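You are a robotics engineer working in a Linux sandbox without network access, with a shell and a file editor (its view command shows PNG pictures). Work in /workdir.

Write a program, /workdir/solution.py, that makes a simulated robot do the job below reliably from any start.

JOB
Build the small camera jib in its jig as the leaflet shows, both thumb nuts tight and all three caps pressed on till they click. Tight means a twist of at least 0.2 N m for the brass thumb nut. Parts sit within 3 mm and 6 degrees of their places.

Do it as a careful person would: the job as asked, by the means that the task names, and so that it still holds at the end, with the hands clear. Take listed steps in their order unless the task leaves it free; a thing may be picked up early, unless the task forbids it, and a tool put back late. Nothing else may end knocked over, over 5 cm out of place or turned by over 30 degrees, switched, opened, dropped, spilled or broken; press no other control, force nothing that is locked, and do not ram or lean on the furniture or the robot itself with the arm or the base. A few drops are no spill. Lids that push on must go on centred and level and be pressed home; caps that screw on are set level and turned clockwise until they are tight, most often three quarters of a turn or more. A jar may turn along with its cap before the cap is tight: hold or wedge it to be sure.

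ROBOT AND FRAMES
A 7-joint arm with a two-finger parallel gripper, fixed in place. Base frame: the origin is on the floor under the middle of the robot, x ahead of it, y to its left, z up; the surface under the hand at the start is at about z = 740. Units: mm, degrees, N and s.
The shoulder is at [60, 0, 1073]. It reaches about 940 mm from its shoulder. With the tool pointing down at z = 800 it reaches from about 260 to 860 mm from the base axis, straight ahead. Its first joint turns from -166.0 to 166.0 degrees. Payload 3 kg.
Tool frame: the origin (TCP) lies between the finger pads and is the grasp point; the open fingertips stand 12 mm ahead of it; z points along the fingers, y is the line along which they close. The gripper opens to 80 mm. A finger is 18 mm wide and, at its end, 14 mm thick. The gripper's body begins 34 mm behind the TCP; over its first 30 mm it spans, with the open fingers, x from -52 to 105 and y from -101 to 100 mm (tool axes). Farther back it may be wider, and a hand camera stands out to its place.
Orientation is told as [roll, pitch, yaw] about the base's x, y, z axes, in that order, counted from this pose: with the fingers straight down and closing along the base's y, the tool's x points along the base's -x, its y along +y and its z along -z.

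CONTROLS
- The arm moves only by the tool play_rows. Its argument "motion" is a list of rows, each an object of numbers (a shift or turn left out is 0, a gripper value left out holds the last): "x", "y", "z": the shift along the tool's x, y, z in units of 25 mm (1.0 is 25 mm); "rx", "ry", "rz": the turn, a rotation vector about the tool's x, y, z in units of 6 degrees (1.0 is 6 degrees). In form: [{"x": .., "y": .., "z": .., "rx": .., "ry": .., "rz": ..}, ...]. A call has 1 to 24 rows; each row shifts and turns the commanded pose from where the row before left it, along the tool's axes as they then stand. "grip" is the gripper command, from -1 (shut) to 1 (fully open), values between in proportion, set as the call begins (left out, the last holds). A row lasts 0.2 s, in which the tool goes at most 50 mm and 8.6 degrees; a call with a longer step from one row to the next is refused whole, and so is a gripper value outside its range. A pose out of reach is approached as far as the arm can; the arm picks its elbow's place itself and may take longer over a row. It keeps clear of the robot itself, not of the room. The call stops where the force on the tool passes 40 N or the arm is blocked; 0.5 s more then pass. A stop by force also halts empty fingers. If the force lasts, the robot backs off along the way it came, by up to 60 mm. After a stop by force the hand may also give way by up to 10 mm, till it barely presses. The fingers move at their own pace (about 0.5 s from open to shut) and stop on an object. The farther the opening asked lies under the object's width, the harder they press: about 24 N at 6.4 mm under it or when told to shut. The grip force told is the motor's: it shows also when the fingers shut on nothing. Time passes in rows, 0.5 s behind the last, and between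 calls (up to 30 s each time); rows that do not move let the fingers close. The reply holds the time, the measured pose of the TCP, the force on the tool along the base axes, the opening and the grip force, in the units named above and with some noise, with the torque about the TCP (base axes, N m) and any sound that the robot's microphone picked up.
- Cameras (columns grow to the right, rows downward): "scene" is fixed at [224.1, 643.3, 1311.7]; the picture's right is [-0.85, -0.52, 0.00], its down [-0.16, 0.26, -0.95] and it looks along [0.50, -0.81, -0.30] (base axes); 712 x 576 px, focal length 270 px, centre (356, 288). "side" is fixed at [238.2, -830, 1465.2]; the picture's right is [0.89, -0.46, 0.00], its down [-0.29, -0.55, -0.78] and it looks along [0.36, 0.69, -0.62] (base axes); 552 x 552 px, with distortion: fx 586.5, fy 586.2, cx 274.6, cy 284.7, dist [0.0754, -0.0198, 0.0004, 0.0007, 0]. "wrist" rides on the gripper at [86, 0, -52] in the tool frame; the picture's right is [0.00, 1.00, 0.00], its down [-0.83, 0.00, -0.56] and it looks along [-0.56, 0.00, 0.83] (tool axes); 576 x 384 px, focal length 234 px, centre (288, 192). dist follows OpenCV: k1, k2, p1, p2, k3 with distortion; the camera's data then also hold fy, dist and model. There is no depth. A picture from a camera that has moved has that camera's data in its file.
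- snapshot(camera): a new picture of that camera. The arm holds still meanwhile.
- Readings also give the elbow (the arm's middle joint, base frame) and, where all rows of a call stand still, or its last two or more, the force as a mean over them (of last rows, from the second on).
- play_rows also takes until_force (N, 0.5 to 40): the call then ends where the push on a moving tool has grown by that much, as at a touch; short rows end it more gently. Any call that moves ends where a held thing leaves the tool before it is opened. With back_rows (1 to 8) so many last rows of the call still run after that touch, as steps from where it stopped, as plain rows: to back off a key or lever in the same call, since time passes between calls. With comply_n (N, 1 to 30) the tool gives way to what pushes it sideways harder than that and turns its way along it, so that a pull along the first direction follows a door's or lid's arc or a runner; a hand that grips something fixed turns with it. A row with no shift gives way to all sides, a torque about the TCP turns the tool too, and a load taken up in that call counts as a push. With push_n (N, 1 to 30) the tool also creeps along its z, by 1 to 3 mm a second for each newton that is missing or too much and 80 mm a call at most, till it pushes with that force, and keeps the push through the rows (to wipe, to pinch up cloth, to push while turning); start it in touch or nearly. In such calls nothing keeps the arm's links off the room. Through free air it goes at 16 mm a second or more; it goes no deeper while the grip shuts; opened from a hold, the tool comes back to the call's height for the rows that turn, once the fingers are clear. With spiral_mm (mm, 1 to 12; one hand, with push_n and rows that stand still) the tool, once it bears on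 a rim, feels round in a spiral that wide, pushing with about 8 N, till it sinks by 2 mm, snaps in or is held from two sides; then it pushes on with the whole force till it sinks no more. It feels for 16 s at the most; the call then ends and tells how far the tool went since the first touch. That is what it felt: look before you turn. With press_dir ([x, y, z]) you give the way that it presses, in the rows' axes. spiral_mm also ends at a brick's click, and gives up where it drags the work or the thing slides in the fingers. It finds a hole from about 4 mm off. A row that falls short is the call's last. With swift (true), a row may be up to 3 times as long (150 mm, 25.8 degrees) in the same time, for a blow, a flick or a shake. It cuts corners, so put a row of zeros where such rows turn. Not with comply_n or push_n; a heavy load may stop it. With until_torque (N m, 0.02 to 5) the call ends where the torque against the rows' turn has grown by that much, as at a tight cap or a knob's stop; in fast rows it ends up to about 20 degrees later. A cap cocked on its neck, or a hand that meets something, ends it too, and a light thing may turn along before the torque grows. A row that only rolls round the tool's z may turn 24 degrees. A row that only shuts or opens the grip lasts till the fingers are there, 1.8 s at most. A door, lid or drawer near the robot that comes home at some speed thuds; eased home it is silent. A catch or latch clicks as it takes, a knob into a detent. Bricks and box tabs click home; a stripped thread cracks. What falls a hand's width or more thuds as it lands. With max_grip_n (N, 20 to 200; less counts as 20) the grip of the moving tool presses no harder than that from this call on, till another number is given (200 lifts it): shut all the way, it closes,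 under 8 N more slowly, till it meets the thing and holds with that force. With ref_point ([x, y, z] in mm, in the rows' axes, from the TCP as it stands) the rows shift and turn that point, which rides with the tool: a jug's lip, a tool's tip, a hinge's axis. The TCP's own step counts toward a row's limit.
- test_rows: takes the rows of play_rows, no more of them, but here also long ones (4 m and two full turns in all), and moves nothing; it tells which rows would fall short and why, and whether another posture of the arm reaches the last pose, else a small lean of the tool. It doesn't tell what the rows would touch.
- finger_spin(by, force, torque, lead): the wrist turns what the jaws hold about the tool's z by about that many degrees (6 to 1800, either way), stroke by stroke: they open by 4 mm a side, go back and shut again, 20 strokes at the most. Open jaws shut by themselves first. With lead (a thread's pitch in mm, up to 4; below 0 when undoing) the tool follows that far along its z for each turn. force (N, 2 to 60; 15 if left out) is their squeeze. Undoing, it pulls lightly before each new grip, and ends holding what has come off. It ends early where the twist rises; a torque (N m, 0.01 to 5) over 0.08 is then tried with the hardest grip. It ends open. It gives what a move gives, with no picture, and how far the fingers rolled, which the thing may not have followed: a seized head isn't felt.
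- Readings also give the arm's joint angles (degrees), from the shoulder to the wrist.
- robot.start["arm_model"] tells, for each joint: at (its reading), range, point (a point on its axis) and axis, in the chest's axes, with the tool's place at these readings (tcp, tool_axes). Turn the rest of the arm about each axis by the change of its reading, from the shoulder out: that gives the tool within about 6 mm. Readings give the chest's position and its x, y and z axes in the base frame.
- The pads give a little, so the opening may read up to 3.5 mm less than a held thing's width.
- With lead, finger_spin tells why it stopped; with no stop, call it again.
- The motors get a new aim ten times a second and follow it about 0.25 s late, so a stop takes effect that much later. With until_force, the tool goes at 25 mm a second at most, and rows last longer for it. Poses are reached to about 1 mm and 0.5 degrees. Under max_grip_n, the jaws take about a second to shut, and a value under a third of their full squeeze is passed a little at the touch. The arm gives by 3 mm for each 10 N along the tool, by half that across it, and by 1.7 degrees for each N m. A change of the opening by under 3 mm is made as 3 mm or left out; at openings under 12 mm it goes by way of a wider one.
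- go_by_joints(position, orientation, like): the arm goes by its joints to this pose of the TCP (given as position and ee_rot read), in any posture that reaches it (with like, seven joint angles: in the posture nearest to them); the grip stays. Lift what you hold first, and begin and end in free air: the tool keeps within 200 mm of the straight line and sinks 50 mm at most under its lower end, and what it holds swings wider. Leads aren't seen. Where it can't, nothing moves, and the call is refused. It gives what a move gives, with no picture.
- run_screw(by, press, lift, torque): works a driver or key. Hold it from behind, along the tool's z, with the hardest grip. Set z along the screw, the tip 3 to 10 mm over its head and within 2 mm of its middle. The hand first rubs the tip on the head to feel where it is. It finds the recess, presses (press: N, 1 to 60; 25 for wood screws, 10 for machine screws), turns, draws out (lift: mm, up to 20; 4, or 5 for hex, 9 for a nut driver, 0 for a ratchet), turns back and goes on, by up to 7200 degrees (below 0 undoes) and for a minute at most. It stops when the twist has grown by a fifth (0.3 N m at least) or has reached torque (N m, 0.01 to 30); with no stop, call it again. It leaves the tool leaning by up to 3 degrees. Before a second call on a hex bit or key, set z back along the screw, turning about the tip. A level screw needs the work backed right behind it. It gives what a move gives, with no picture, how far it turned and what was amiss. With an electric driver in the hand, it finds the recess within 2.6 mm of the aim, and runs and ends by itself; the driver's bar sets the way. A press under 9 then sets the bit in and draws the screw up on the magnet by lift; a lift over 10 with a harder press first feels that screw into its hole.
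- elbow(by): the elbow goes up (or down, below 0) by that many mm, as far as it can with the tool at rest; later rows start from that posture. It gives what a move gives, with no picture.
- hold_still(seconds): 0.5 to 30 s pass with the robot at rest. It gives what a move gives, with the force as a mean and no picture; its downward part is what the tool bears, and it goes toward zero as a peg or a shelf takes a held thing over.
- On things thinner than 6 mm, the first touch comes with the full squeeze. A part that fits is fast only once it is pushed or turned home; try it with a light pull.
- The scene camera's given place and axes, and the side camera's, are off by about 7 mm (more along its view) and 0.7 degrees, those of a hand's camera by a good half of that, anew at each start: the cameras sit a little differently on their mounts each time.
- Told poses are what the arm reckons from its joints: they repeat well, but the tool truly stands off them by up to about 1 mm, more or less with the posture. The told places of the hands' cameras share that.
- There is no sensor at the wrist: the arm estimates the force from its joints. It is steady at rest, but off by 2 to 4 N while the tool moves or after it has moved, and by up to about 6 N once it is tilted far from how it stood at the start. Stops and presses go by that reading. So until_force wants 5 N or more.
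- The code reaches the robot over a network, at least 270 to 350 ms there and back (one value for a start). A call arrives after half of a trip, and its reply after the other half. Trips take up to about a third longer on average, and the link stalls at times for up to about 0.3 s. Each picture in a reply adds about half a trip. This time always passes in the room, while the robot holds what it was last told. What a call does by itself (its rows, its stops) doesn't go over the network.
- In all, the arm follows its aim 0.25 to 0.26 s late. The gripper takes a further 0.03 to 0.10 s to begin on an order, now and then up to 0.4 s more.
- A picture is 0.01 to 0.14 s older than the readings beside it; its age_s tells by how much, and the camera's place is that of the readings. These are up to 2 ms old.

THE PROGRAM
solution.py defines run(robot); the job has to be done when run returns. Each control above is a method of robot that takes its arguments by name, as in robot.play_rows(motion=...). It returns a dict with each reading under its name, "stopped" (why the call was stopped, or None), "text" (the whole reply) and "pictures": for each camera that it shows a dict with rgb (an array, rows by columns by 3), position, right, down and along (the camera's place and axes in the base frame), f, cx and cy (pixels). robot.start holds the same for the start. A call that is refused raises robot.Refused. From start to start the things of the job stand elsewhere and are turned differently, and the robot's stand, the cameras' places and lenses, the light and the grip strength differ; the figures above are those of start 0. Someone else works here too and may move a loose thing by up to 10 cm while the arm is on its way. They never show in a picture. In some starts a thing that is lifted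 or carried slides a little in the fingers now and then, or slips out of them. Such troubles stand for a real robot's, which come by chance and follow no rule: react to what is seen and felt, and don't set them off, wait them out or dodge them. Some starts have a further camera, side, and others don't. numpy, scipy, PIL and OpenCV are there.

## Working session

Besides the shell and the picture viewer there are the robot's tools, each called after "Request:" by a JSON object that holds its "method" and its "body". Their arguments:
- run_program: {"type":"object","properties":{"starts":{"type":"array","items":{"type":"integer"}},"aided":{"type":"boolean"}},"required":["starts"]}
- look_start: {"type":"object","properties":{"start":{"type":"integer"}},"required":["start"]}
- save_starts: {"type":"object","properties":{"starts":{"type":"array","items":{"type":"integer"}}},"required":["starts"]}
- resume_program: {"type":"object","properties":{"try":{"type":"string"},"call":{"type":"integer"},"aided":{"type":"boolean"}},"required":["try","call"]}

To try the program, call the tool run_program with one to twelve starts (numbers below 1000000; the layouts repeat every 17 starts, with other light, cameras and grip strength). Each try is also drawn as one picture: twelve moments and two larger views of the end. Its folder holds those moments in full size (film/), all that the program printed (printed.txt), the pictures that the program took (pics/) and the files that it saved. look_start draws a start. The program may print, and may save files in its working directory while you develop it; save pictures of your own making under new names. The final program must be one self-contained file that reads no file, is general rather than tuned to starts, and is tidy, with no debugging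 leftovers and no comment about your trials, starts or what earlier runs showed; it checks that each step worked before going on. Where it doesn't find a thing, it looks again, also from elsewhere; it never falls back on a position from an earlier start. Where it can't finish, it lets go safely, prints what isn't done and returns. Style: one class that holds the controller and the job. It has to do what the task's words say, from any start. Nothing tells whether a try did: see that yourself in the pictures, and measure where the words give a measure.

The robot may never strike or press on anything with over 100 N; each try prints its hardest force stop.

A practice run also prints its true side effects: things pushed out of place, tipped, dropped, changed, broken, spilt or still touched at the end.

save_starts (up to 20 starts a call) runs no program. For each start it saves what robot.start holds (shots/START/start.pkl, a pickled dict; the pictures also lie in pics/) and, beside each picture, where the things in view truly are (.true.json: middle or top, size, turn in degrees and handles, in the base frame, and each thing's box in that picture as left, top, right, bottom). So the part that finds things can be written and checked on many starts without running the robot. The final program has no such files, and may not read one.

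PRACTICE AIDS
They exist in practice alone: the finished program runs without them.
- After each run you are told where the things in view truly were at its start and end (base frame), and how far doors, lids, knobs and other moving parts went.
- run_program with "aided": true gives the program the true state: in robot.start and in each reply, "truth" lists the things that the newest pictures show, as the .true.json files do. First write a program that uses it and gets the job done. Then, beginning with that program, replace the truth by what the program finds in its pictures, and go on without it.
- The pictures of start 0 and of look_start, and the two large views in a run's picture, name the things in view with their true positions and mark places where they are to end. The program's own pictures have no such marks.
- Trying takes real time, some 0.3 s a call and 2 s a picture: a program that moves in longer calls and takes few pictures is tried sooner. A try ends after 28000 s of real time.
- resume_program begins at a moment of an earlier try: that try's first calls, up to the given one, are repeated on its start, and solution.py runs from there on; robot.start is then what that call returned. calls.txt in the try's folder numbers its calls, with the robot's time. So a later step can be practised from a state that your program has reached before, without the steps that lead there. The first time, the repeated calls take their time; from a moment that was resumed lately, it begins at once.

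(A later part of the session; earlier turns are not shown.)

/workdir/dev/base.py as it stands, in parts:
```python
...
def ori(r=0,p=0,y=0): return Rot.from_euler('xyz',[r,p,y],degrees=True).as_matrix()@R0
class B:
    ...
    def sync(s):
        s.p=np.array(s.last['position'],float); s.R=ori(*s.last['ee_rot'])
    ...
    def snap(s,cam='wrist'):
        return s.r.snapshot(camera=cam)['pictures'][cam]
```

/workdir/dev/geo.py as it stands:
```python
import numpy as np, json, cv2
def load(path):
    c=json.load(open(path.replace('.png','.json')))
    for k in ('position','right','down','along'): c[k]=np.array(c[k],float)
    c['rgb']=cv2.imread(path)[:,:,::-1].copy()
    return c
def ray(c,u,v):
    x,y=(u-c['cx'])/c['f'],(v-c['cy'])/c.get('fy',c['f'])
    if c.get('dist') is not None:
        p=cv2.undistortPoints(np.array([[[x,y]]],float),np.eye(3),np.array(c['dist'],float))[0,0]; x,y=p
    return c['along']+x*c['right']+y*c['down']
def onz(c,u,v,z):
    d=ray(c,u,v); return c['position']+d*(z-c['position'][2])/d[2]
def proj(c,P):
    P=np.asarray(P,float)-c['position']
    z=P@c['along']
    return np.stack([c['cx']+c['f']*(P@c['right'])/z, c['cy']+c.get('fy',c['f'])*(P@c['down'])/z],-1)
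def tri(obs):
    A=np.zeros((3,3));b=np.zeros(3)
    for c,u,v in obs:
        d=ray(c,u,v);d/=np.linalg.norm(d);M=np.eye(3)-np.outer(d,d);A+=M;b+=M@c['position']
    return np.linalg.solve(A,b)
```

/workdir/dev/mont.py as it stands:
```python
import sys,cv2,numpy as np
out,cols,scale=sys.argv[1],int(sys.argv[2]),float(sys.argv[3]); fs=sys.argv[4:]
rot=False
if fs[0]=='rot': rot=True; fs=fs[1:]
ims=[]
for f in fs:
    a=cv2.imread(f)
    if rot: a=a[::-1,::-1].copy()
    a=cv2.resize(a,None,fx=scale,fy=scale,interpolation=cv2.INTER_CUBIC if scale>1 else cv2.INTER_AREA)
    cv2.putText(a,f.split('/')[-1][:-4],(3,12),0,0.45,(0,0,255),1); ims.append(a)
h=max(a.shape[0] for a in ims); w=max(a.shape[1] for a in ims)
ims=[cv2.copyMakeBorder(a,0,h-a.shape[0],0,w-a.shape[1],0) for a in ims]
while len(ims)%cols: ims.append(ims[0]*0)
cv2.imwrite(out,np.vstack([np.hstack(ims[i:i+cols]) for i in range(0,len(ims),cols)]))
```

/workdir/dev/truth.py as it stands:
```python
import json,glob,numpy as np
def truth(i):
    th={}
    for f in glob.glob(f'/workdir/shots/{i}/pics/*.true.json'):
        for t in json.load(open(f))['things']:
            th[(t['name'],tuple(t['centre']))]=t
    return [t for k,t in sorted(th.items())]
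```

View /tmp/a.png

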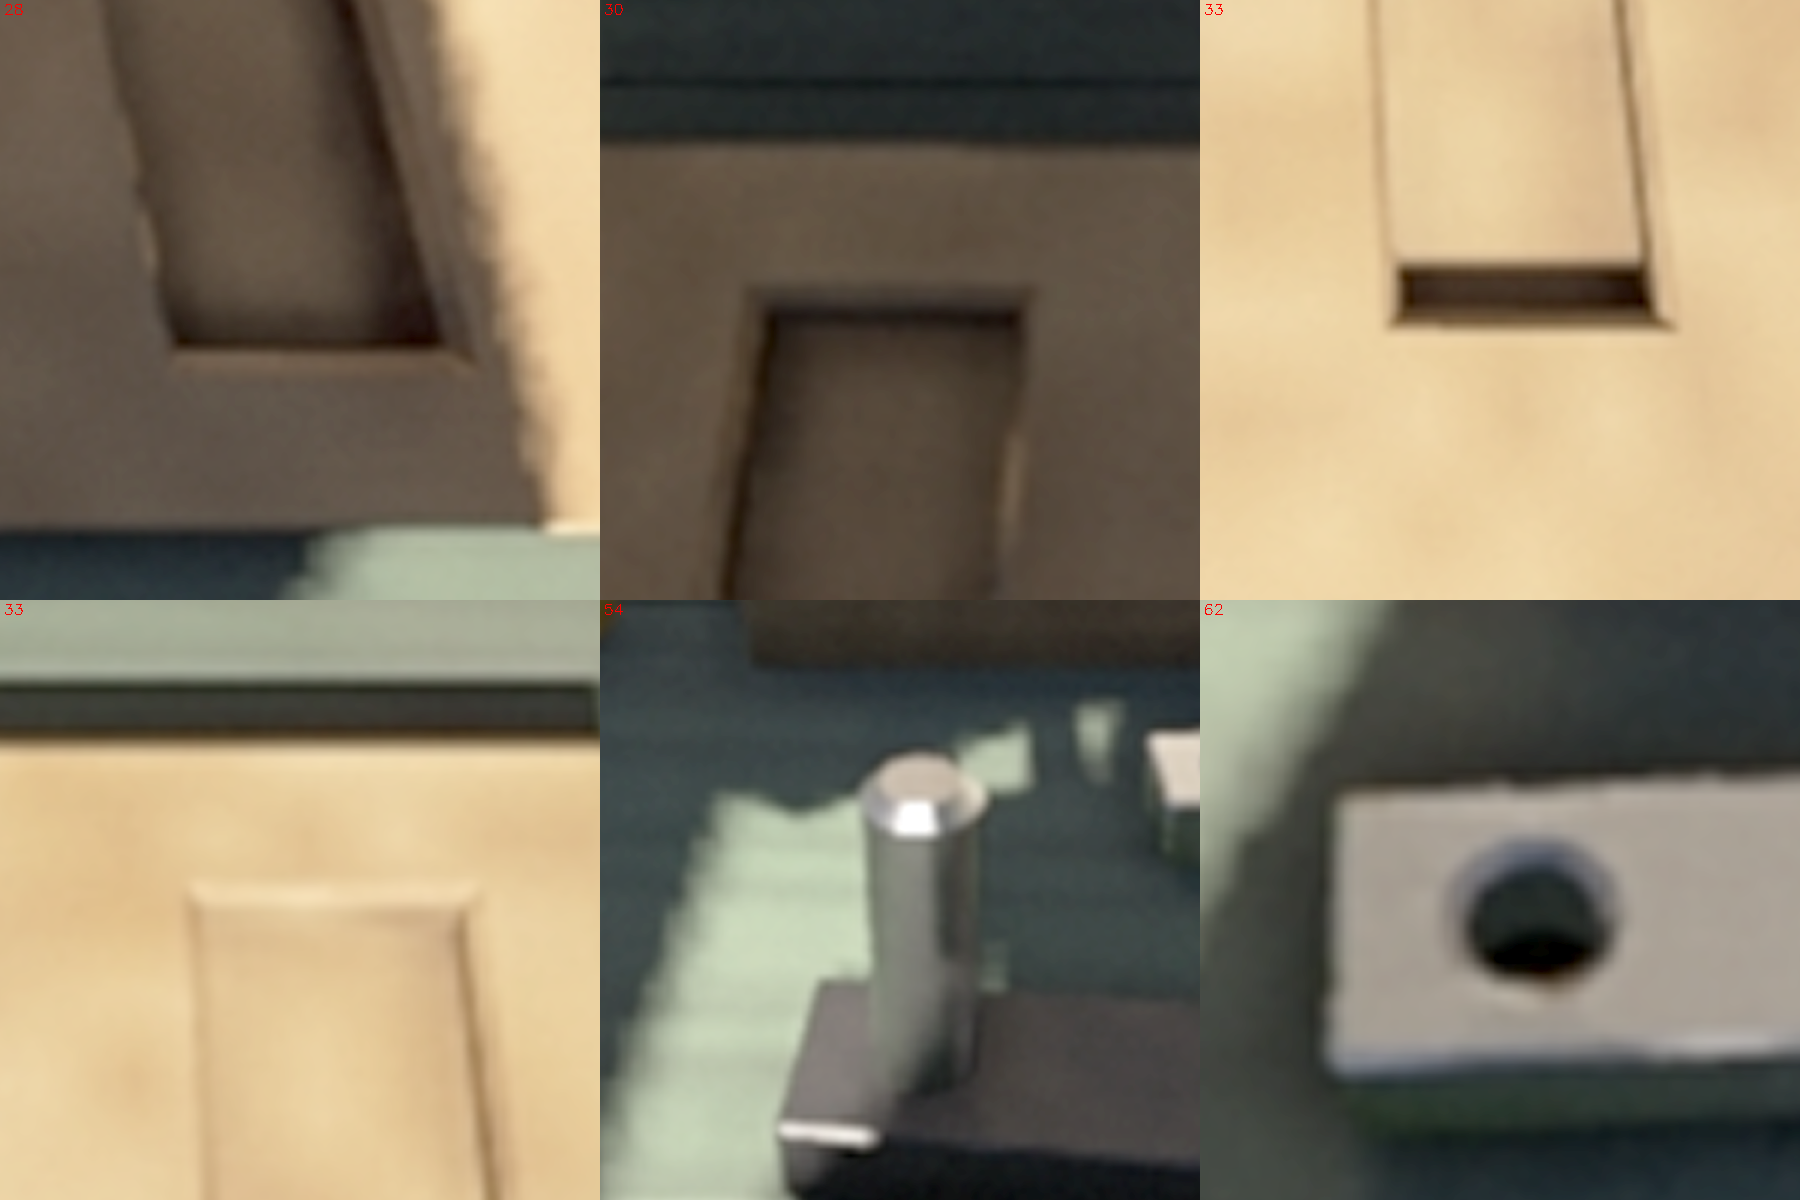

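```bash
cd /workdir
cat dev/base.py > solution.py; cat >> solution.py <<'E'
def run(robot):
    b=B(robot)
    def go(p,R):
        b.sync(); b.go(p,R,still=1)
    def fan(az,r,z,pitch):
        a=np.radians(az); go([60+r*np.cos(a),r*np.sin(a),z],ori(0,pitch,az)); b.snap()
    fan(25,480,950,20); fan(-8,480,950,20); fan(-42,480,950,20)
    fan(-36,690,930,5); fan(-10,640,930,12); fan(16,690,930,5)
    for y in (90,0,-90):
        go([700,-130,900],ori(0,0,y)); b.snap()
    go([680,-130,890],ori(0,22,0)); b.snap()
    go([720,-130,920],ori(0,-22,0)); b.snap()
E
sed -i "s/^        print('go'.*$/        if s.last['stopped'] or np.linalg.norm(e)>2: print('go',p,e,s.last['stopped'])/" solution.py
```

```text
(no output)
```

Request:
{"method": "run_program", "body": {"starts": [1,2,3,4,5,6,7,8,9]}}

```text
start 1: the program ran to its end; ended at 35 s after 22 calls; force stops 0; side effects: none; picture: runs/006_start1/film.png
truly, at the start (base frame, mm): mast bracket middle [838.0, 164.0, 761.0], turned -82.0 degrees; camera bracket middle [760.0, -402.0, 763.0], turned -98.0 degrees; spacer middle [610.0, -324.0, 744.0], turned -71.0 degrees; spacer middle [510.0, -457.0, 744.0], turned -119.0 degrees; spacer middle [639.0, -375.0, 744.0], turned -69.0 degrees; spacer middle [691.0, -481.0, 744.0], turned -113.0 degrees; jib boom middle [534.0, -194.0, 765.0], turned -90.0 degrees; leveling bar middle [634.0, -53.0, 746.0], turned -78.0 degrees; large counterweight middle [570.0, 133.0, 747.0], turned -55.0 degrees; small counterweight middle [538.0, 257.0, 746.0], turned -84.0 degrees; brass thumb nut middle [861.0, 260.0, 748.0], turned -127.0 degrees; pin cap middle [649.0, -561.0, 747.0], turned -77.0 degrees; brass thumb nut middle [691.0, 134.0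, 748.0], turned -99.0 degrees; pin cap middle [737.0, -518.0, 747.0], turned -115.0 degrees; post cap middle [743.0, 223.0, 748.0], turned -109.0 degrees
truly, at the end (base frame, mm): mast bracket middle [838.0, 164.0, 761.0], turned -82.0 degrees; camera bracket middle [760.0, -402.0, 763.0], turned -98.0 degrees; spacer middle [610.0, -324.0, 744.0], turned -71.0 degrees; spacer middle [510.0, -457.0, 744.0], turned -119.0 degrees; spacer middle [639.0, -375.0, 744.0], turned -69.0 degrees; spacer middle [691.0, -481.0, 744.0], turned -113.0 degrees; jib boom middle [534.0, -194.0, 765.0], turned -90.0 degrees; leveling bar middle [634.0, -53.0, 746.0], turned -78.0 degrees; large counterweight middle [570.0, 133.0, 747.0], turned -55.0 degrees; small counterweight middle [538.0, 257.0, 746.0], turned -84.0 degrees; brass thumb nut middle [861.0, 260.0, 748.0], turned -127.0 degrees; pin cap middle [649.0, -561.0, 747.0], turned -77.0 degrees; brass thumb nut middle [691.0, 134.0, 748.0], turned -99.0 degrees; pin cap middle [737.0, -518.0, 747.0], turned -115.0 degrees; post cap middle [743.0, 223.0, 748.0], turned -109.0 degrees; leaflet middle [946.0, -179.0, 873.0], turned -93.0 degrees
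go [700, -130, 900] [-0.9 -0.9 -2.1] None

start 2: the program ran to its end; ended at 35 s after 22 calls; force stops 0; side effects: none; picture: runs/006_start2/film.png
truly, at the start (base frame, mm): mast bracket middle [818.0, 165.0, 761.0], turned -95.0 degrees; camera bracket middle [820.0, -468.0, 763.0], turned -106.0 degrees; spacer middle [497.0, -327.0, 744.0], turned -80.0 degrees; spacer middle [487.0, -424.0, 744.0], turned -96.0 degrees; spacer middle [606.0, -381.0, 744.0], turned -125.0 degrees; spacer middle [557.0, -385.0, 744.0], turned -93.0 degrees; jib boom middle [541.0, -98.0, 765.0], turned -79.0 degrees; leveling bar middle [633.0, -200.0, 746.0], turned -95.0 degrees; large counterweight middle [592.0, 166.0, 747.0], turned -86.0 degrees; small counterweight middle [665.0, 155.0, 746.0], turned -99.0 degrees; brass thumb nut middle [740.0, 223.0, 748.0], turned -98.0 degrees; pin cap middle [528.0, -512.0, 747.0], turned -129.0 degrees; brass thumb nut middle [877.0, 242.0, 748.0], turned -69.0 degrees; pin cap middle [733.0, -429.0, 747.0], turned -97.0 degrees; post cap middle [748.0, 107.0, 748.0], turned -73.0 degrees
truly, at the end (base frame, mm): mast bracket middle [818.0, 165.0, 761.0], turned -95.0 degrees; camera bracket middle [820.0, -468.0, 763.0], turned -106.0 degrees; spacer middle [497.0, -327.0, 744.0], turned -80.0 degrees; spacer middle [487.0, -424.0, 744.0], turned -96.0 degrees; spacer middle [606.0, -381.0, 744.0], turned -125.0 degrees; spacer middle [557.0, -385.0, 744.0], turned -93.0 degrees; jib boom middle [541.0, -98.0, 765.0], turned -79.0 degrees; leveling bar middle [633.0, -200.0, 746.0], turned -95.0 degrees; large counterweight middle [592.0, 166.0, 747.0], turned -86.0 degrees; small counterweight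 middle [665.0, 155.0, 746.0], turned -99.0 degrees; brass thumb nut middle [740.0, 223.0, 748.0], turned -98.0 degrees; pin cap middle [528.0, -512.0, 747.0], turned -129.0 degrees; brass thumb nut middle [877.0, 242.0, 748.0], turned -69.0 degrees; pin cap middle [733.0, -429.0, 747.0], turned -97.0 degrees; post cap middle [748.0, 107.0, 748.0], turned -73.0 degrees; leaflet middle [982.0, -175.0, 873.0], turned -77.0 degrees
go [np.float64(723.2705701974401), np.float64(190.18977551372942), 930] [ 2.0294298  -0.08977551  0.2       ] None

start 3: the program ran to its end; ended at 36 s after 22 calls; force stops 0; side effects: none; picture: runs/006_start3/film.png
truly, at the start (base frame, mm): mast bracket middle [831.0, 157.0, 761.0], turned -122.0 degrees; camera bracket middle [750.0, -449.0, 763.0], turned -88.0 degrees; spacer middle [590.0, -294.0, 744.0], turned -99.0 degrees; spacer middle [446.0, -336.0, 744.0], turned -64.0 degrees; spacer middle [522.0, -372.0, 744.0], turned -124.0 degrees; spacer middle [597.0, -443.0, 744.0], turned -107.0 degrees; jib boom middle [535.0, -100.0, 765.0], turned -91.0 degrees; leveling bar middle [627.0, -53.0, 746.0], turned -103.0 degrees; large counterweight middle [473.0, 18.0, 747.0], turned -86.0 degrees; small counterweight middle [686.0, 126.0, 746.0], turned -95.0 degrees; brass thumb nut middle [630.0, 125.0, 748.0], turned -101.0 degrees; pin cap middle [629.0, -516.0, 747.0], turned -92.0 degrees; brass thumb nut middle [822.0, 242.0, 748.0], turned -110.0 degrees; pin cap middle [717.0, -528.0, 747.0], turned -76.0 degrees; post cap middle [537.0, 166.0, 748.0], turned -117.0 degrees
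truly, at the end (base frame, mm): mast bracket middle [831.0, 157.0, 761.0], turned -122.0 degrees; camera bracket middle [750.0, -449.0, 763.0], turned -88.0 degrees; spacer middle [590.0, -294.0, 744.0], turned -99.0 degrees; spacer middle [446.0, -336.0, 744.0], turned -64.0 degrees; spacer middle [522.0, -372.0, 744.0], turned -124.0 degrees; spacer middle [597.0, -443.0, 744.0], turned -107.0 degrees; jib boom middle [535.0, -100.0, 765.0], turned -91.0 degrees; leveling bar middle [627.0, -53.0, 746.0], turned -103.0 degrees; large counterweight middle [473.0, 18.0, 747.0], turned -86.0 degrees; small counterweight middle [686.0, 126.0, 746.0], turned -95.0 degrees; brass thumb nut middle [630.0, 125.0, 748.0], turned -101.0 degrees; pin cap middle [629.0, -516.0, 747.0], turned -92.0 degrees; brass thumb nut middle [822.0, 242.0, 748.0], turned -110.0 degrees; pin cap middle [717.0, -528.0, 747.0], turned -76.0 degrees; post cap middle [537.0, 166.0, 748.0], turned -117.0 degrees; leaflet middle [1015.0, -171.0, 873.0], turned -89.0 degrees

start 4: the program ran to its end; ended at 36 s after 22 calls; force stops 0; side effects: none; picture: runs/006_start4/film.png
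truly, at the start (base frame, mm): mast bracket middle [768.0, 141.0, 761.0], turned -116.0 degrees; camera bracket middle [888.0, -312.0, 763.0], turned -107.0 degrees; spacer middle [612.0, -296.0, 744.0], turned -76.0 degrees; spacer middle [695.0, -509.0, 744.0], turned -67.0 degrees; spacer middle [593.0, -365.0, 744.0], turned -85.0 degrees; spacer middle [631.0, -453.0, 744.0], turned -78.0 degrees; jib boom middle [521.0, -147.0, 765.0], turned -98.0 degrees; leveling bar middle [608.0, -65.0, 746.0], turned -97.0 degrees; large counterweight middle [587.0, 145.0, 747.0], turned -110.0 degrees; small counterweight middle [508.0, 105.0, 746.0], turned -83.0 degrees; brass thumb nut middle [738.0, 269.0, 748.0], turned -112.0 degrees; pin cap middle [679.0, -558.0, 747.0], turned -60.0 degrees; brass thumb nut middle [793.0, 248.0, 748.0], turned -96.0 degrees; pin cap middle [691.0, -395.0, 747.0], turned -92.0 degrees; post cap middle [662.0, 224.0, 748.0], turned -110.0 degrees
truly, at the end (base frame, mm): mast bracket middle [768.0, 141.0, 761.0], turned -116.0 degrees; camera bracket middle [888.0, -312.0, 763.0], turned -107.0 degrees; spacer middle [612.0, -296.0, 744.0], turned -76.0 degrees; spacer middle [695.0, -509.0, 744.0], turned -67.0 degrees; spacer middle [593.0, -365.0, 744.0], turned -85.0 degrees; spacer middle [631.0, -453.0, 744.0], turned -78.0 degrees; jib boom middle [521.0, -147.0, 765.0], turned -98.0 degrees; leveling bar middle [608.0, -65.0, 746.0], turned -97.0 degrees; large counterweight middle [587.0, 145.0, 747.0], turned -110.0 degrees; small counterweight middle [508.0, 105.0, 746.0], turned -83.0 degrees; brass thumb nut middle [738.0, 269.0, 748.0], turned -112.0 degrees; pin cap middle [679.0, -558.0, 747.0], turned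 -60.0 degrees; brass thumb nut middle [793.0, 248.0, 748.0], turned -96.0 degrees; pin cap middle [691.0, -395.0, 747.0], turned -92.0 degrees; post cap middle [662.0, 224.0, 748.0], turned -110.0 degrees; leaflet middle [994.0, -30.0, 873.0], turned -86.0 degrees
go [np.float64(690.2769619278131), np.float64(-111.13483370683541), 930] [ 0.72303807 -1.86516629 -0.8       ] None
go [np.float64(723.2705701974401), np.float64(190.18977551372942), 930] [-0.1705702   1.81022449  1.        ] None

start 5: the program ran to its end; ended at 37 s after 22 calls; force stops 0; side effects: none; picture: runs/006_start5/film.png
truly, at the start (base frame, mm): mast bracket middle [703.0, 137.0, 761.0], turned -126.0 degrees; camera bracket middle [843.0, -439.0, 763.0], turned -75.0 degrees; spacer middle [529.0, -335.0, 744.0], turned -67.0 degrees; spacer middle [594.0, -486.0, 744.0], turned -60.0 degrees; spacer middle [747.0, -404.0, 744.0], turned -86.0 degrees; spacer middle [648.0, -455.0, 744.0], turned -78.0 degrees; jib boom middle [570.0, -58.0, 765.0], turned -96.0 degrees; leveling bar middle [649.0, -174.0, 746.0], turned -87.0 degrees; large counterweight middle [485.0, 37.0, 747.0], turned -65.0 degrees; small counterweight middle [547.0, 265.0, 746.0], turned -79.0 degrees; brass thumb nut middle [743.0, 218.0, 748.0], turned -66.0 degrees; pin cap middle [540.0, -447.0, 747.0], turned -111.0 degrees; brass thumb nut middle [831.0, 270.0, 748.0], turned -75.0 degrees; pin cap middle [757.0, -524.0, 747.0], turned -90.0 degrees; post cap middle [553.0, 188.0, 748.0], turned -71.0 degrees
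truly, at the end (base frame, mm): mast bracket middle [703.0, 137.0, 761.0], turned -126.0 degrees; camera bracket middle [843.0, -439.0, 763.0], turned -75.0 degrees; spacer middle [529.0, -335.0, 744.0], turned -67.0 degrees; spacer middle [594.0, -486.0, 744.0], turned -60.0 degrees; spacer middle [747.0, -404.0, 744.0], turned -86.0 degrees; spacer middle [648.0, -455.0, 744.0], turned -78.0 degrees; jib boom middle [570.0, -58.0, 765.0], turned -96.0 degrees; leveling bar middle [649.0, -174.0, 746.0], turned -87.0 degrees; large counterweight middle [485.0, 37.0, 747.0], turned -65.0 degrees; small counterweight middle [547.0, 265.0, 746.0], turned -79.0 degrees; brass thumb nut middle [743.0, 218.0, 748.0], turned -66.0 degrees; pin cap middle [540.0, -447.0, 747.0], turned -111.0 degrees; brass thumb nut middle [831.0, 270.0, 748.0], turned -75.0 degrees; pin cap middle [757.0, -524.0, 747.0], turned -90.0 degrees; post cap middle [553.0, 188.0, 748.0], turned -71.0 degrees; leaflet middle [998.0, 6.0, 873.0], turned -81.0 degrees
go [700, -130, 900] [ 0.1 -1.2  1.7] None

start 6: the program ran to its end; ended at 43 s after 22 calls; force stops 0; side effects: none; picture: runs/006_start6/film.png
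truly, at the start (base frame, mm): mast bracket middle [741.0, 157.0, 761.0], turned -78.0 degrees; camera bracket middle [729.0, -403.0, 763.0], turned -96.0 degrees; spacer middle [587.0, -388.0, 744.0], turned -97.0 degrees; spacer middle [498.0, -424.0, 744.0], turned -70.0 degrees; spacer middle [642.0, -405.0, 744.0], turned -78.0 degrees; spacer middle [613.0, -447.0, 744.0], turned -109.0 degrees; jib boom middle [541.0, -155.0, 765.0], turned -76.0 degrees; leveling bar middle [651.0, -108.0, 746.0], turned -94.0 degrees; large counterweight middle [534.0, 119.0, 747.0], turned -90.0 degrees; small counterweight middle [632.0, 140.0, 746.0], turned -91.0 degrees; brass thumb nut middle [849.0, 247.0, 748.0], turned -115.0 degrees; pin cap middle [685.0, -468.0, 747.0], turned -106.0 degrees; brass thumb nut middle [739.0, 272.0, 748.0], turned -114.0 degrees; pin cap middle [797.0, -466.0, 747.0], turned -90.0 degrees; post cap middle [668.0, 238.0, 748.0], turned -68.0 degrees
truly, at the end (base frame, mm): mast bracket middle [741.0, 157.0, 761.0], turned -78.0 degrees; camera bracket middle [729.0, -403.0, 763.0], turned -96.0 degrees; spacer middle [587.0, -388.0, 744.0], turned -97.0 degrees; spacer middle [498.0, -424.0, 744.0], turned -70.0 degrees; spacer middle [642.0, -405.0, 744.0], turned -78.0 degrees; spacer middle [613.0, -447.0, 744.0], turned -109.0 degrees; jib boom middle [541.0, -155.0, 765.0], turned -76.0 degrees; leveling bar middle [651.0, -108.0, 746.0], turned -94.0 degrees; large counterweight middle [534.0, 119.0, 747.0], turned -90.0 degrees; small counterweight middle [632.0, 140.0, 746.0], turned -91.0 degrees; brass thumb nut middle [849.0, 247.0, 748.0], turned -115.0 degrees; pin cap middle [685.0, -468.0, 747.0], turned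 -106.0 degrees; brass thumb nut middle [739.0, 272.0, 748.0], turned -114.0 degrees; pin cap middle [797.0, -466.0, 747.0], turned -90.0 degrees; post cap middle [668.0, 238.0, 748.0], turned -68.0 degrees; leaflet middle [1030.0, -89.0, 873.0], turned -91.0 degrees

start 7: the program ran to its end; ended at 36 s after 22 calls; force stops 0; side effects: none; picture: runs/006_start7/film.png
truly, at the start (base frame, mm): mast bracket middle [758.0, 118.0, 761.0], turned -96.0 degrees; camera bracket middle [807.0, -448.0, 763.0], turned -58.0 degrees; spacer middle [715.0, -459.0, 744.0], turned -56.0 degrees; spacer middle [508.0, -345.0, 744.0], turned -57.0 degrees; spacer middle [625.0, -385.0, 744.0], turned -67.0 degrees; spacer middle [576.0, -455.0, 744.0], turned -119.0 degrees; jib boom middle [561.0, -120.0, 765.0], turned -92.0 degrees; leveling bar middle [653.0, -113.0, 746.0], turned -87.0 degrees; large counterweight middle [604.0, 157.0, 747.0], turned -85.0 degrees; small counterweight middle [652.0, 305.0, 746.0], turned -116.0 degrees; brass thumb nut middle [847.0, 204.0, 748.0], turned -100.0 degrees; pin cap middle [614.0, -528.0, 747.0], turned -113.0 degrees; brass thumb nut middle [796.0, 263.0, 748.0], turned -117.0 degrees; pin cap middle [666.0, -539.0, 747.0], turned -67.0 degrees; post cap middle [622.0, 237.0, 748.0], turned -107.0 degrees
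truly, at the end (base frame, mm): mast bracket middle [758.0, 118.0, 761.0], turned -96.0 degrees; camera bracket middle [807.0, -448.0, 763.0], turned -58.0 degrees; spacer middle [715.0, -459.0, 744.0], turned -56.0 degrees; spacer middle [508.0, -345.0, 744.0], turned -57.0 degrees; spacer middle [625.0, -385.0, 744.0], turned -67.0 degrees; spacer middle [576.0, -455.0, 744.0], turned -119.0 degrees; jib boom middle [561.0, -120.0, 765.0], turned -92.0 degrees; leveling bar middle [653.0, -113.0, 746.0], turned -87.0 degrees; large counterweight middle [604.0, 157.0, 747.0], turned -85.0 degrees; small counterweight middle [652.0, 305.0, 746.0], turned -116.0 degrees; brass thumb nut middle [847.0, 204.0, 748.0], turned -100.0 degrees; pin cap middle [614.0, -528.0, 747.0], turned -113.0 degrees; brass thumb nut middle [796.0, 263.0, 748.0], turned -117.0 degrees; pin cap middle [666.0, -539.0, 747.0], turned -67.0 degrees; post cap middle [622.0, 237.0, 748.0], turned -107.0 degrees; leaflet middle [982.0, -78.0, 873.0], turned -76.0 degrees

start 8: the program ran to its end; ended at 36 s after 22 calls; force stops 0; side effects: none; picture: runs/006_start8/film.png
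truly, at the start (base frame, mm): mast bracket middle [792.0, 137.0, 761.0], turned -62.0 degrees; camera bracket middle [755.0, -433.0, 763.0], turned -72.0 degrees; spacer middle [615.0, -328.0, 744.0], turned -118.0 degrees; spacer middle [540.0, -445.0, 744.0], turned -109.0 degrees; spacer middle [604.0, -383.0, 744.0], turned -55.0 degrees; spacer middle [606.0, -445.0, 744.0], turned -75.0 degrees; jib boom middle [530.0, -162.0, 765.0], turned -92.0 degrees; leveling bar middle [655.0, -103.0, 746.0], turned -94.0 degrees; large counterweight middle [646.0, 143.0, 747.0], turned -88.0 degrees; small counterweight middle [471.0, 109.0, 746.0], turned -62.0 degrees; brass thumb nut middle [728.0, 279.0, 748.0], turned -111.0 degrees; pin cap middle [541.0, -494.0, 747.0], turned -121.0 degrees; brass thumb nut middle [835.0, 241.0, 748.0], turned -94.0 degrees; pin cap middle [681.0, -534.0, 747.0], turned -95.0 degrees; post cap middle [626.0, 204.0, 748.0], turned -90.0 degrees
truly, at the end (base frame, mm): mast bracket middle [792.0, 137.0, 761.0], turned -62.0 degrees; camera bracket middle [755.0, -433.0, 763.0], turned -72.0 degrees; spacer middle [615.0, -328.0, 744.0], turned -118.0 degrees; spacer middle [540.0, -445.0, 744.0], turned -109.0 degrees; spacer middle [604.0, -383.0, 744.0], turned -55.0 degrees; spacer middle [606.0, -445.0, 744.0], turned -75.0 degrees; jib boom middle [530.0, -162.0, 765.0], turned -92.0 degrees; leveling bar middle [655.0, -103.0, 746.0], turned -94.0 degrees; large counterweight middle [646.0, 143.0, 747.0], turned -88.0 degrees; small counterweight middle [471.0, 109.0, 746.0], turned -62.0 degrees; brass thumb nut middle [728.0, 279.0, 748.0], turned -111.0 degrees; pin cap middle [541.0, -494.0, 747.0], turned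 -121.0 degrees; brass thumb nut middle [835.0, 241.0, 748.0], turned -94.0 degrees; pin cap middle [681.0, -534.0, 747.0], turned -95.0 degrees; post cap middle [626.0, 204.0, 748.0], turned -90.0 degrees; leaflet middle [983.0, -165.0, 873.0], turned -98.0 degrees

start 9: the program ran to its end; ended at 36 s after 22 calls; force stops 0; side effects: none; picture: runs/006_start9/film.png
truly, at the start (base frame, mm): mast bracket middle [867.0, 155.0, 761.0], turned -59.0 degrees; camera bracket middle [742.0, -430.0, 763.0], turned -112.0 degrees; spacer middle [596.0, -384.0, 744.0], turned -73.0 degrees; spacer middle [555.0, -458.0, 744.0], turned -119.0 degrees; spacer middle [632.0, -336.0, 744.0], turned -89.0 degrees; spacer middle [651.0, -485.0, 744.0], turned -115.0 degrees; jib boom middle [543.0, -135.0, 765.0], turned -79.0 degrees; leveling bar middle [650.0, -173.0, 746.0], turned -96.0 degrees; large counterweight middle [569.0, 135.0, 747.0], turned -86.0 degrees; small counterweight middle [469.0, 135.0, 746.0], turned -69.0 degrees; brass thumb nut middle [844.0, 258.0, 748.0], turned -60.0 degrees; pin cap middle [598.0, -502.0, 747.0], turned -108.0 degrees; brass thumb nut middle [758.0, 124.0, 748.0], turned -55.0 degrees; pin cap middle [717.0, -558.0, 747.0], turned -106.0 degrees; post cap middle [637.0, 170.0, 748.0], turned -122.0 degrees
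truly, at the end (base frame, mm): mast bracket middle [867.0, 155.0, 761.0], turned -59.0 degrees; camera bracket middle [742.0, -430.0, 763.0], turned -112.0 degrees; spacer middle [596.0, -384.0, 744.0], turned -73.0 degrees; spacer middle [555.0, -458.0, 744.0], turned -119.0 degrees; spacer middle [632.0, -336.0, 744.0], turned -89.0 degrees; spacer middle [651.0, -485.0, 744.0], turned -115.0 degrees; jib boom middle [543.0, -135.0, 765.0], turned -79.0 degrees; leveling bar middle [650.0, -173.0, 746.0], turned -96.0 degrees; large counterweight middle [569.0, 135.0, 747.0], turned -86.0 degrees; small counterweight middle [469.0, 135.0, 746.0], turned -69.0 degrees; brass thumb nut middle [844.0, 258.0, 748.0], turned -60.0 degrees; pin cap middle [598.0, -502.0, 747.0], turned -108.0 degrees; brass thumb nut middle [758.0, 124.0, 748.0], turned -55.0 degrees; pin cap middle [717.0, -558.0, 747.0], turned -106.0 degrees; post cap middle [637.0, 170.0, 748.0], turned -122.0 degrees; leaflet middle [957.0, -171.0, 873.0], turned -84.0 degrees
```

```bash
ls /workdir/runs
```

```text
002_start1
003_start0
004_start0
005_start0
006_start1
006_start2
006_start3
006_start4
006_start5
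006_start6
006_start7
006_start8
006_start9
```

```bash
cd /workdir && python3 dev/mont.py /tmp/a.png 4 0.8 $(ls runs/006_start7/pics/*wrist.png | tail -11); cat > /tmp/col.py <<'E'
import sys,glob; sys.path.insert(0,'/workdir/dev')
from geo import *; from truth import truth
import matplotlib
E
python3 /tmp/col.py
```

```text
Traceback (most recent call last):
  File "/tmp/col.py", line 3, in <module>
    import matplotlib
ModuleNotFoundError: No module named 'matplotlib'
```

View /tmp/a.png

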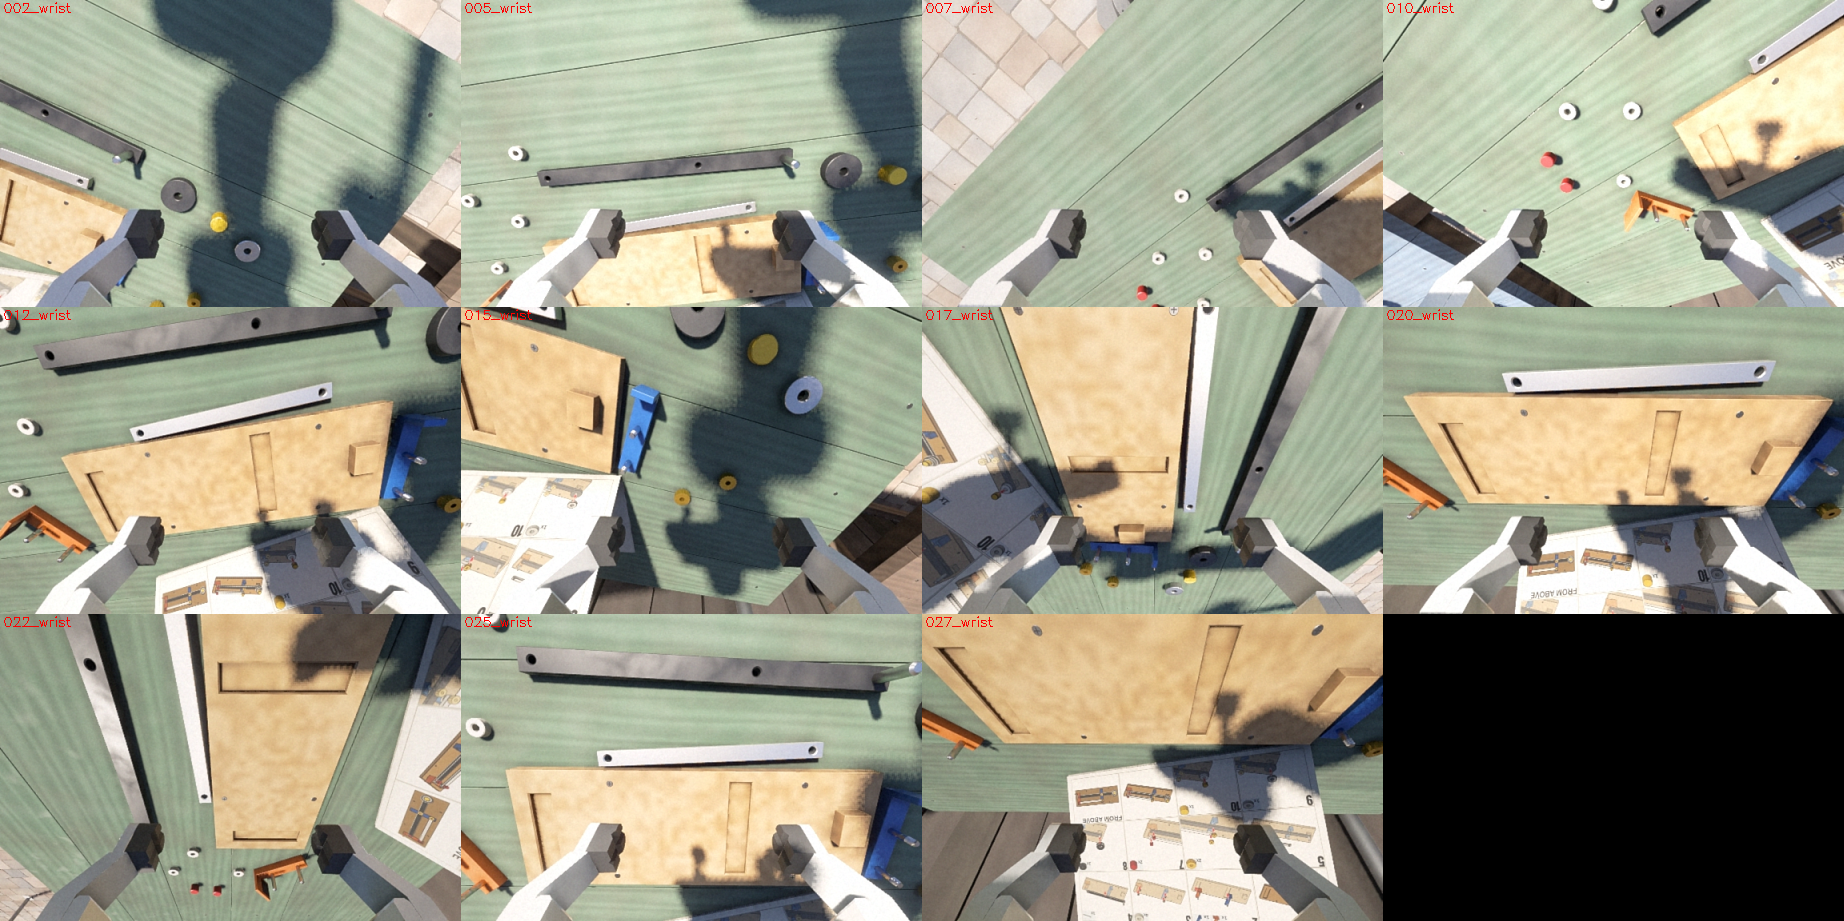

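```bash
cd /workdir && cat > /tmp/col.py <<'E'
import sys,glob; sys.path.insert(0,'/workdir/dev')
from geo import *; from truth import truth
cols={'table':(0,160,0),'jig':(60,140,200),'mast bracket':(255,0,0),'camera bracket':(0,110,255),'spacer':(255,255,255),'jib boom':(160,0,160),'leveling bar':(255,200,150),'large counterweight':(255,0,255),'small counterweight':(150,150,150),'brass thumb nut':(0,255,255),'pin cap':(0,0,255),'post cap':(180,255,200)}
S=330
A=np.zeros((900,900,3),'u1');B=np.zeros((900,900,3),'u1')
rng=np.random.default_rng(0)
pics=[(i,f) for i in range(17) for f in [f'/workdir/shots/{i}/pics/000_wrist.png']]+[(i,f) for i in range(1,10) for f in sorted(glob.glob(f'/workdir/runs/006_start{i}/pics/*wrist.png'))[1:7]]
for i,f in pics:
    c=load(f); L=np.log(cv2.GaussianBlur(c['rgb'].astype('f4'),(0,0),.8)+8)
    ab=np.dstack([L[...,0]-L[...,1],L[...,2]-L[...,1]]); g=-ab.sum(2)/2
    P=[]
    for t in truth(i):
        x,y,_=t['centre']; a=np.radians(t['yaw']); e=np.array([np.cos(a),np.sin(a)]); n=t['name']
        if n in('jib boom','leveling bar'): P+=[(n,[x+k*e[0],y+k*e[1],752]) for k in(-90,0,90)]
        elif n=='mast bracket': P+=[(n,[x-20*e[1],y+20*e[0],752])]
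        elif n=='camera bracket': P+=[(n,[x-25*e[1]-16*e[0],y+25*e[0]-16*e[1],752])]
        else: r=t['size'][0]*.34*(0 if 'cap' in n else 1); P+=[(n,[x+r*k,y,t['foot_top_z'][1]]) for k in(-1,1)]
    P+=[('table',[rng.uniform(330,430),rng.uniform(-500,400),740]) for k in range(14)]+[('table',[rng.uniform(430,900),rng.uniform(340,400),740]) for k in range(14)]+[('jig',[rng.uniform(690,810),rng.uniform(-280,-120),758]) for k in range(4)]
    m=(g>.06)&(ab[...,0]<-.04)&(ab[...,1]>-.5); m[260:]=0; lum=L.mean(2); hi=np.percentile(lum[m],85); ref=np.median(ab[m&(lum>hi-.25)],axis=0)
    for n,p in P:
        u,v=proj(c,p)
        if (np.array(p)-c['position'])@c['along']>30 and 3<u<572 and 3<v<255:
            q=ab[int(v),int(u)]-ref; l=lum[int(v),int(u)]-hi
            cv2.circle(A,(int(380+q[0]*S),int(400-q[1]*S)),2,cols[n],-1)
            cv2.circle(B,(int(450+(q.sum()/2)*S*2.5),int(300-l*S*.8)),2,cols[n],-1)
    if 'shots' in f: print(i,ref.round(2),round(float(np.exp(hi))))
for k in np.arange(-2,2,.2):
    for I in(A,): cv2.line(I,(int(380+k*S),890),(int(380+k*S),900),(255,255,255)); cv2.line(I,(0,int(400-k*S)),(10,int(400-k*S)),(255,255,255)); cv2.putText(I,f'{k:.1f}',(int(370+k*S),885),0,.35,(255,255,255)); cv2.putText(I,f'{k:.1f}',(12,int(403-k*S)),0,.35,(255,255,255))
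    cv2.putText(B,f'{k/2:.1f}',(int(440+k/2*S*2.5),885),0,.35,(255,255,255)); cv2.putText(B,f'{k:.1f}',(12,int(303-k*S*.8)),0,.35,(255,255,255))
for j,(n,cc) in enumerate(cols.items()): cv2.putText(A,n,(700,20+j*18),0,.5,cc)
cv2.imwrite('/tmp/a.png',np.hstack([A,B]))
E
python3 /tmp/col.py | tr '\n' ';'
```

```text
0 [-0.07 -0.19] 170;1 [-0.07 -0.18] 162;2 [-0.05 -0.24] 187;3 [-0.07 -0.21] 189;4 [-0.05 -0.22] 146;5 [-0.05 -0.19] 184;6 [-0.05 -0.17] 177;7 [-0.09 -0.15] 173;8 [-0.06 -0.19] 157;9 [-0.07 -0.18] 170;10 [-0.09 -0.17] 147;11 [-0.08 -0.2 ] 182;12 [-0.05 -0.19] 162;13 [-0.14 -0.1 ] 192;14 [-0.05 -0.23] 165;15 [-0.1  -0.12] 164;16 [-0.08 -0.17] 167;
```

View /tmp/a.png

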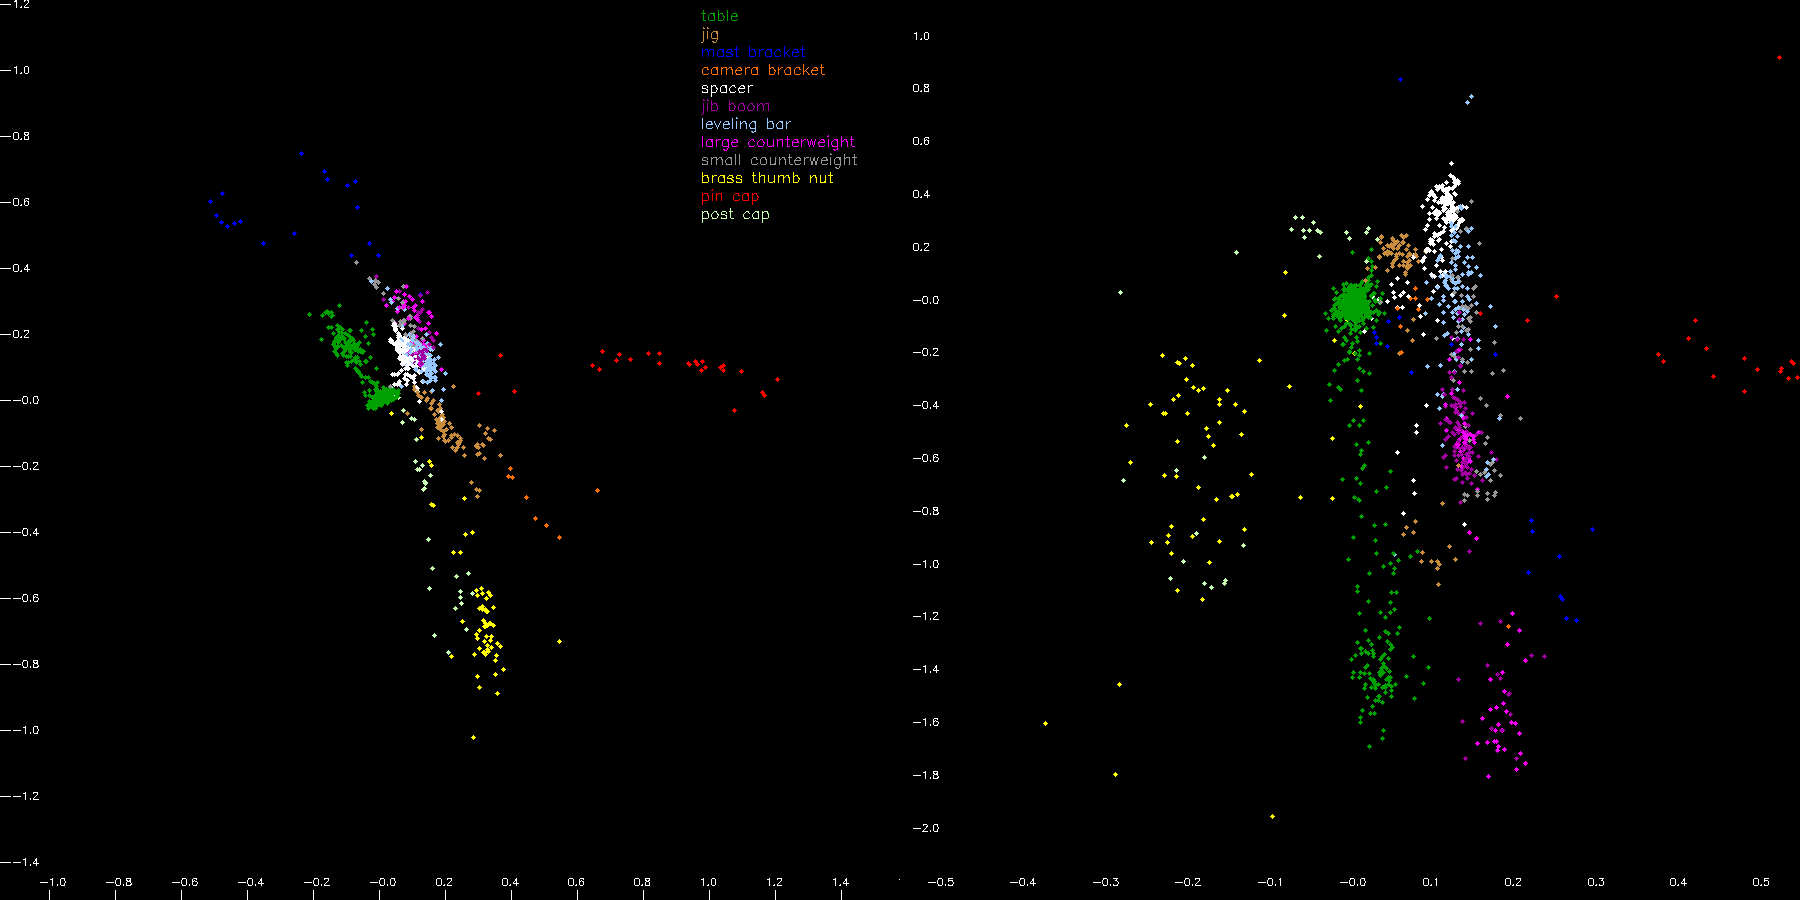

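```bash
cd /workdir && cat > /tmp/f.py <<'E'
import sys,glob; sys.path.insert(0,'/workdir/dev')
from geo import *
def feats(rgb):
    L=np.log(cv2.GaussianBlur(rgb.astype('f4'),(0,0),.8)+8)
    a,b=L[...,0]-L[...,1],L[...,2]-L[...,1]
    m=.86*a+.51*b; w=.51*a-.86*b
    return m,w,L.mean(2)
fs=['runs/006_start7/pics/015_wrist.png','runs/005_start0/pics/059_wrist.png','shots/15/pics/000_wrist.png','shots/13/pics/000_wrist.png',sorted(glob.glob('runs/006_start8/pics/*wrist.png'))[2],sorted(glob.glob('runs/006_start4/pics/*wrist.png'))[6]]
out=[]
for f in fs:
    c=load(f); m,w,l=feats(c['rgb'])
    g=(m<-.08)&(m>-.3)&(abs(w)<.25); print(np.percentile(m[g],[10,50,90]).round(3),np.percentile(w[g],[10,50,90]).round(2))
    out.append(np.hstack([c['rgb'][:,:,::-1],cv2.cvtColor(np.clip((m+.25)*700,0,255).astype('u1'),8),cv2.cvtColor(np.clip((w)*200+110,0,255).astype('u1'),8)])[:300])
cv2.imwrite('/tmp/a.png',np.vstack(out))
E
python3 /tmp/f.py
```

```text
[-0.176 -0.149 -0.12 ] [-0.22  0.08  0.09]
[-0.174 -0.152 -0.124] [-0.1  -0.01  0.13]
[-0.167 -0.142 -0.115] [-0.17  0.05  0.06]
[-0.188 -0.166 -0.144] [-0.02  0.02  0.03]
[-0.17  -0.145 -0.115] [-0.02  0.13  0.14]
[-0.144 -0.12  -0.095] [-0.01  0.17  0.18]
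```

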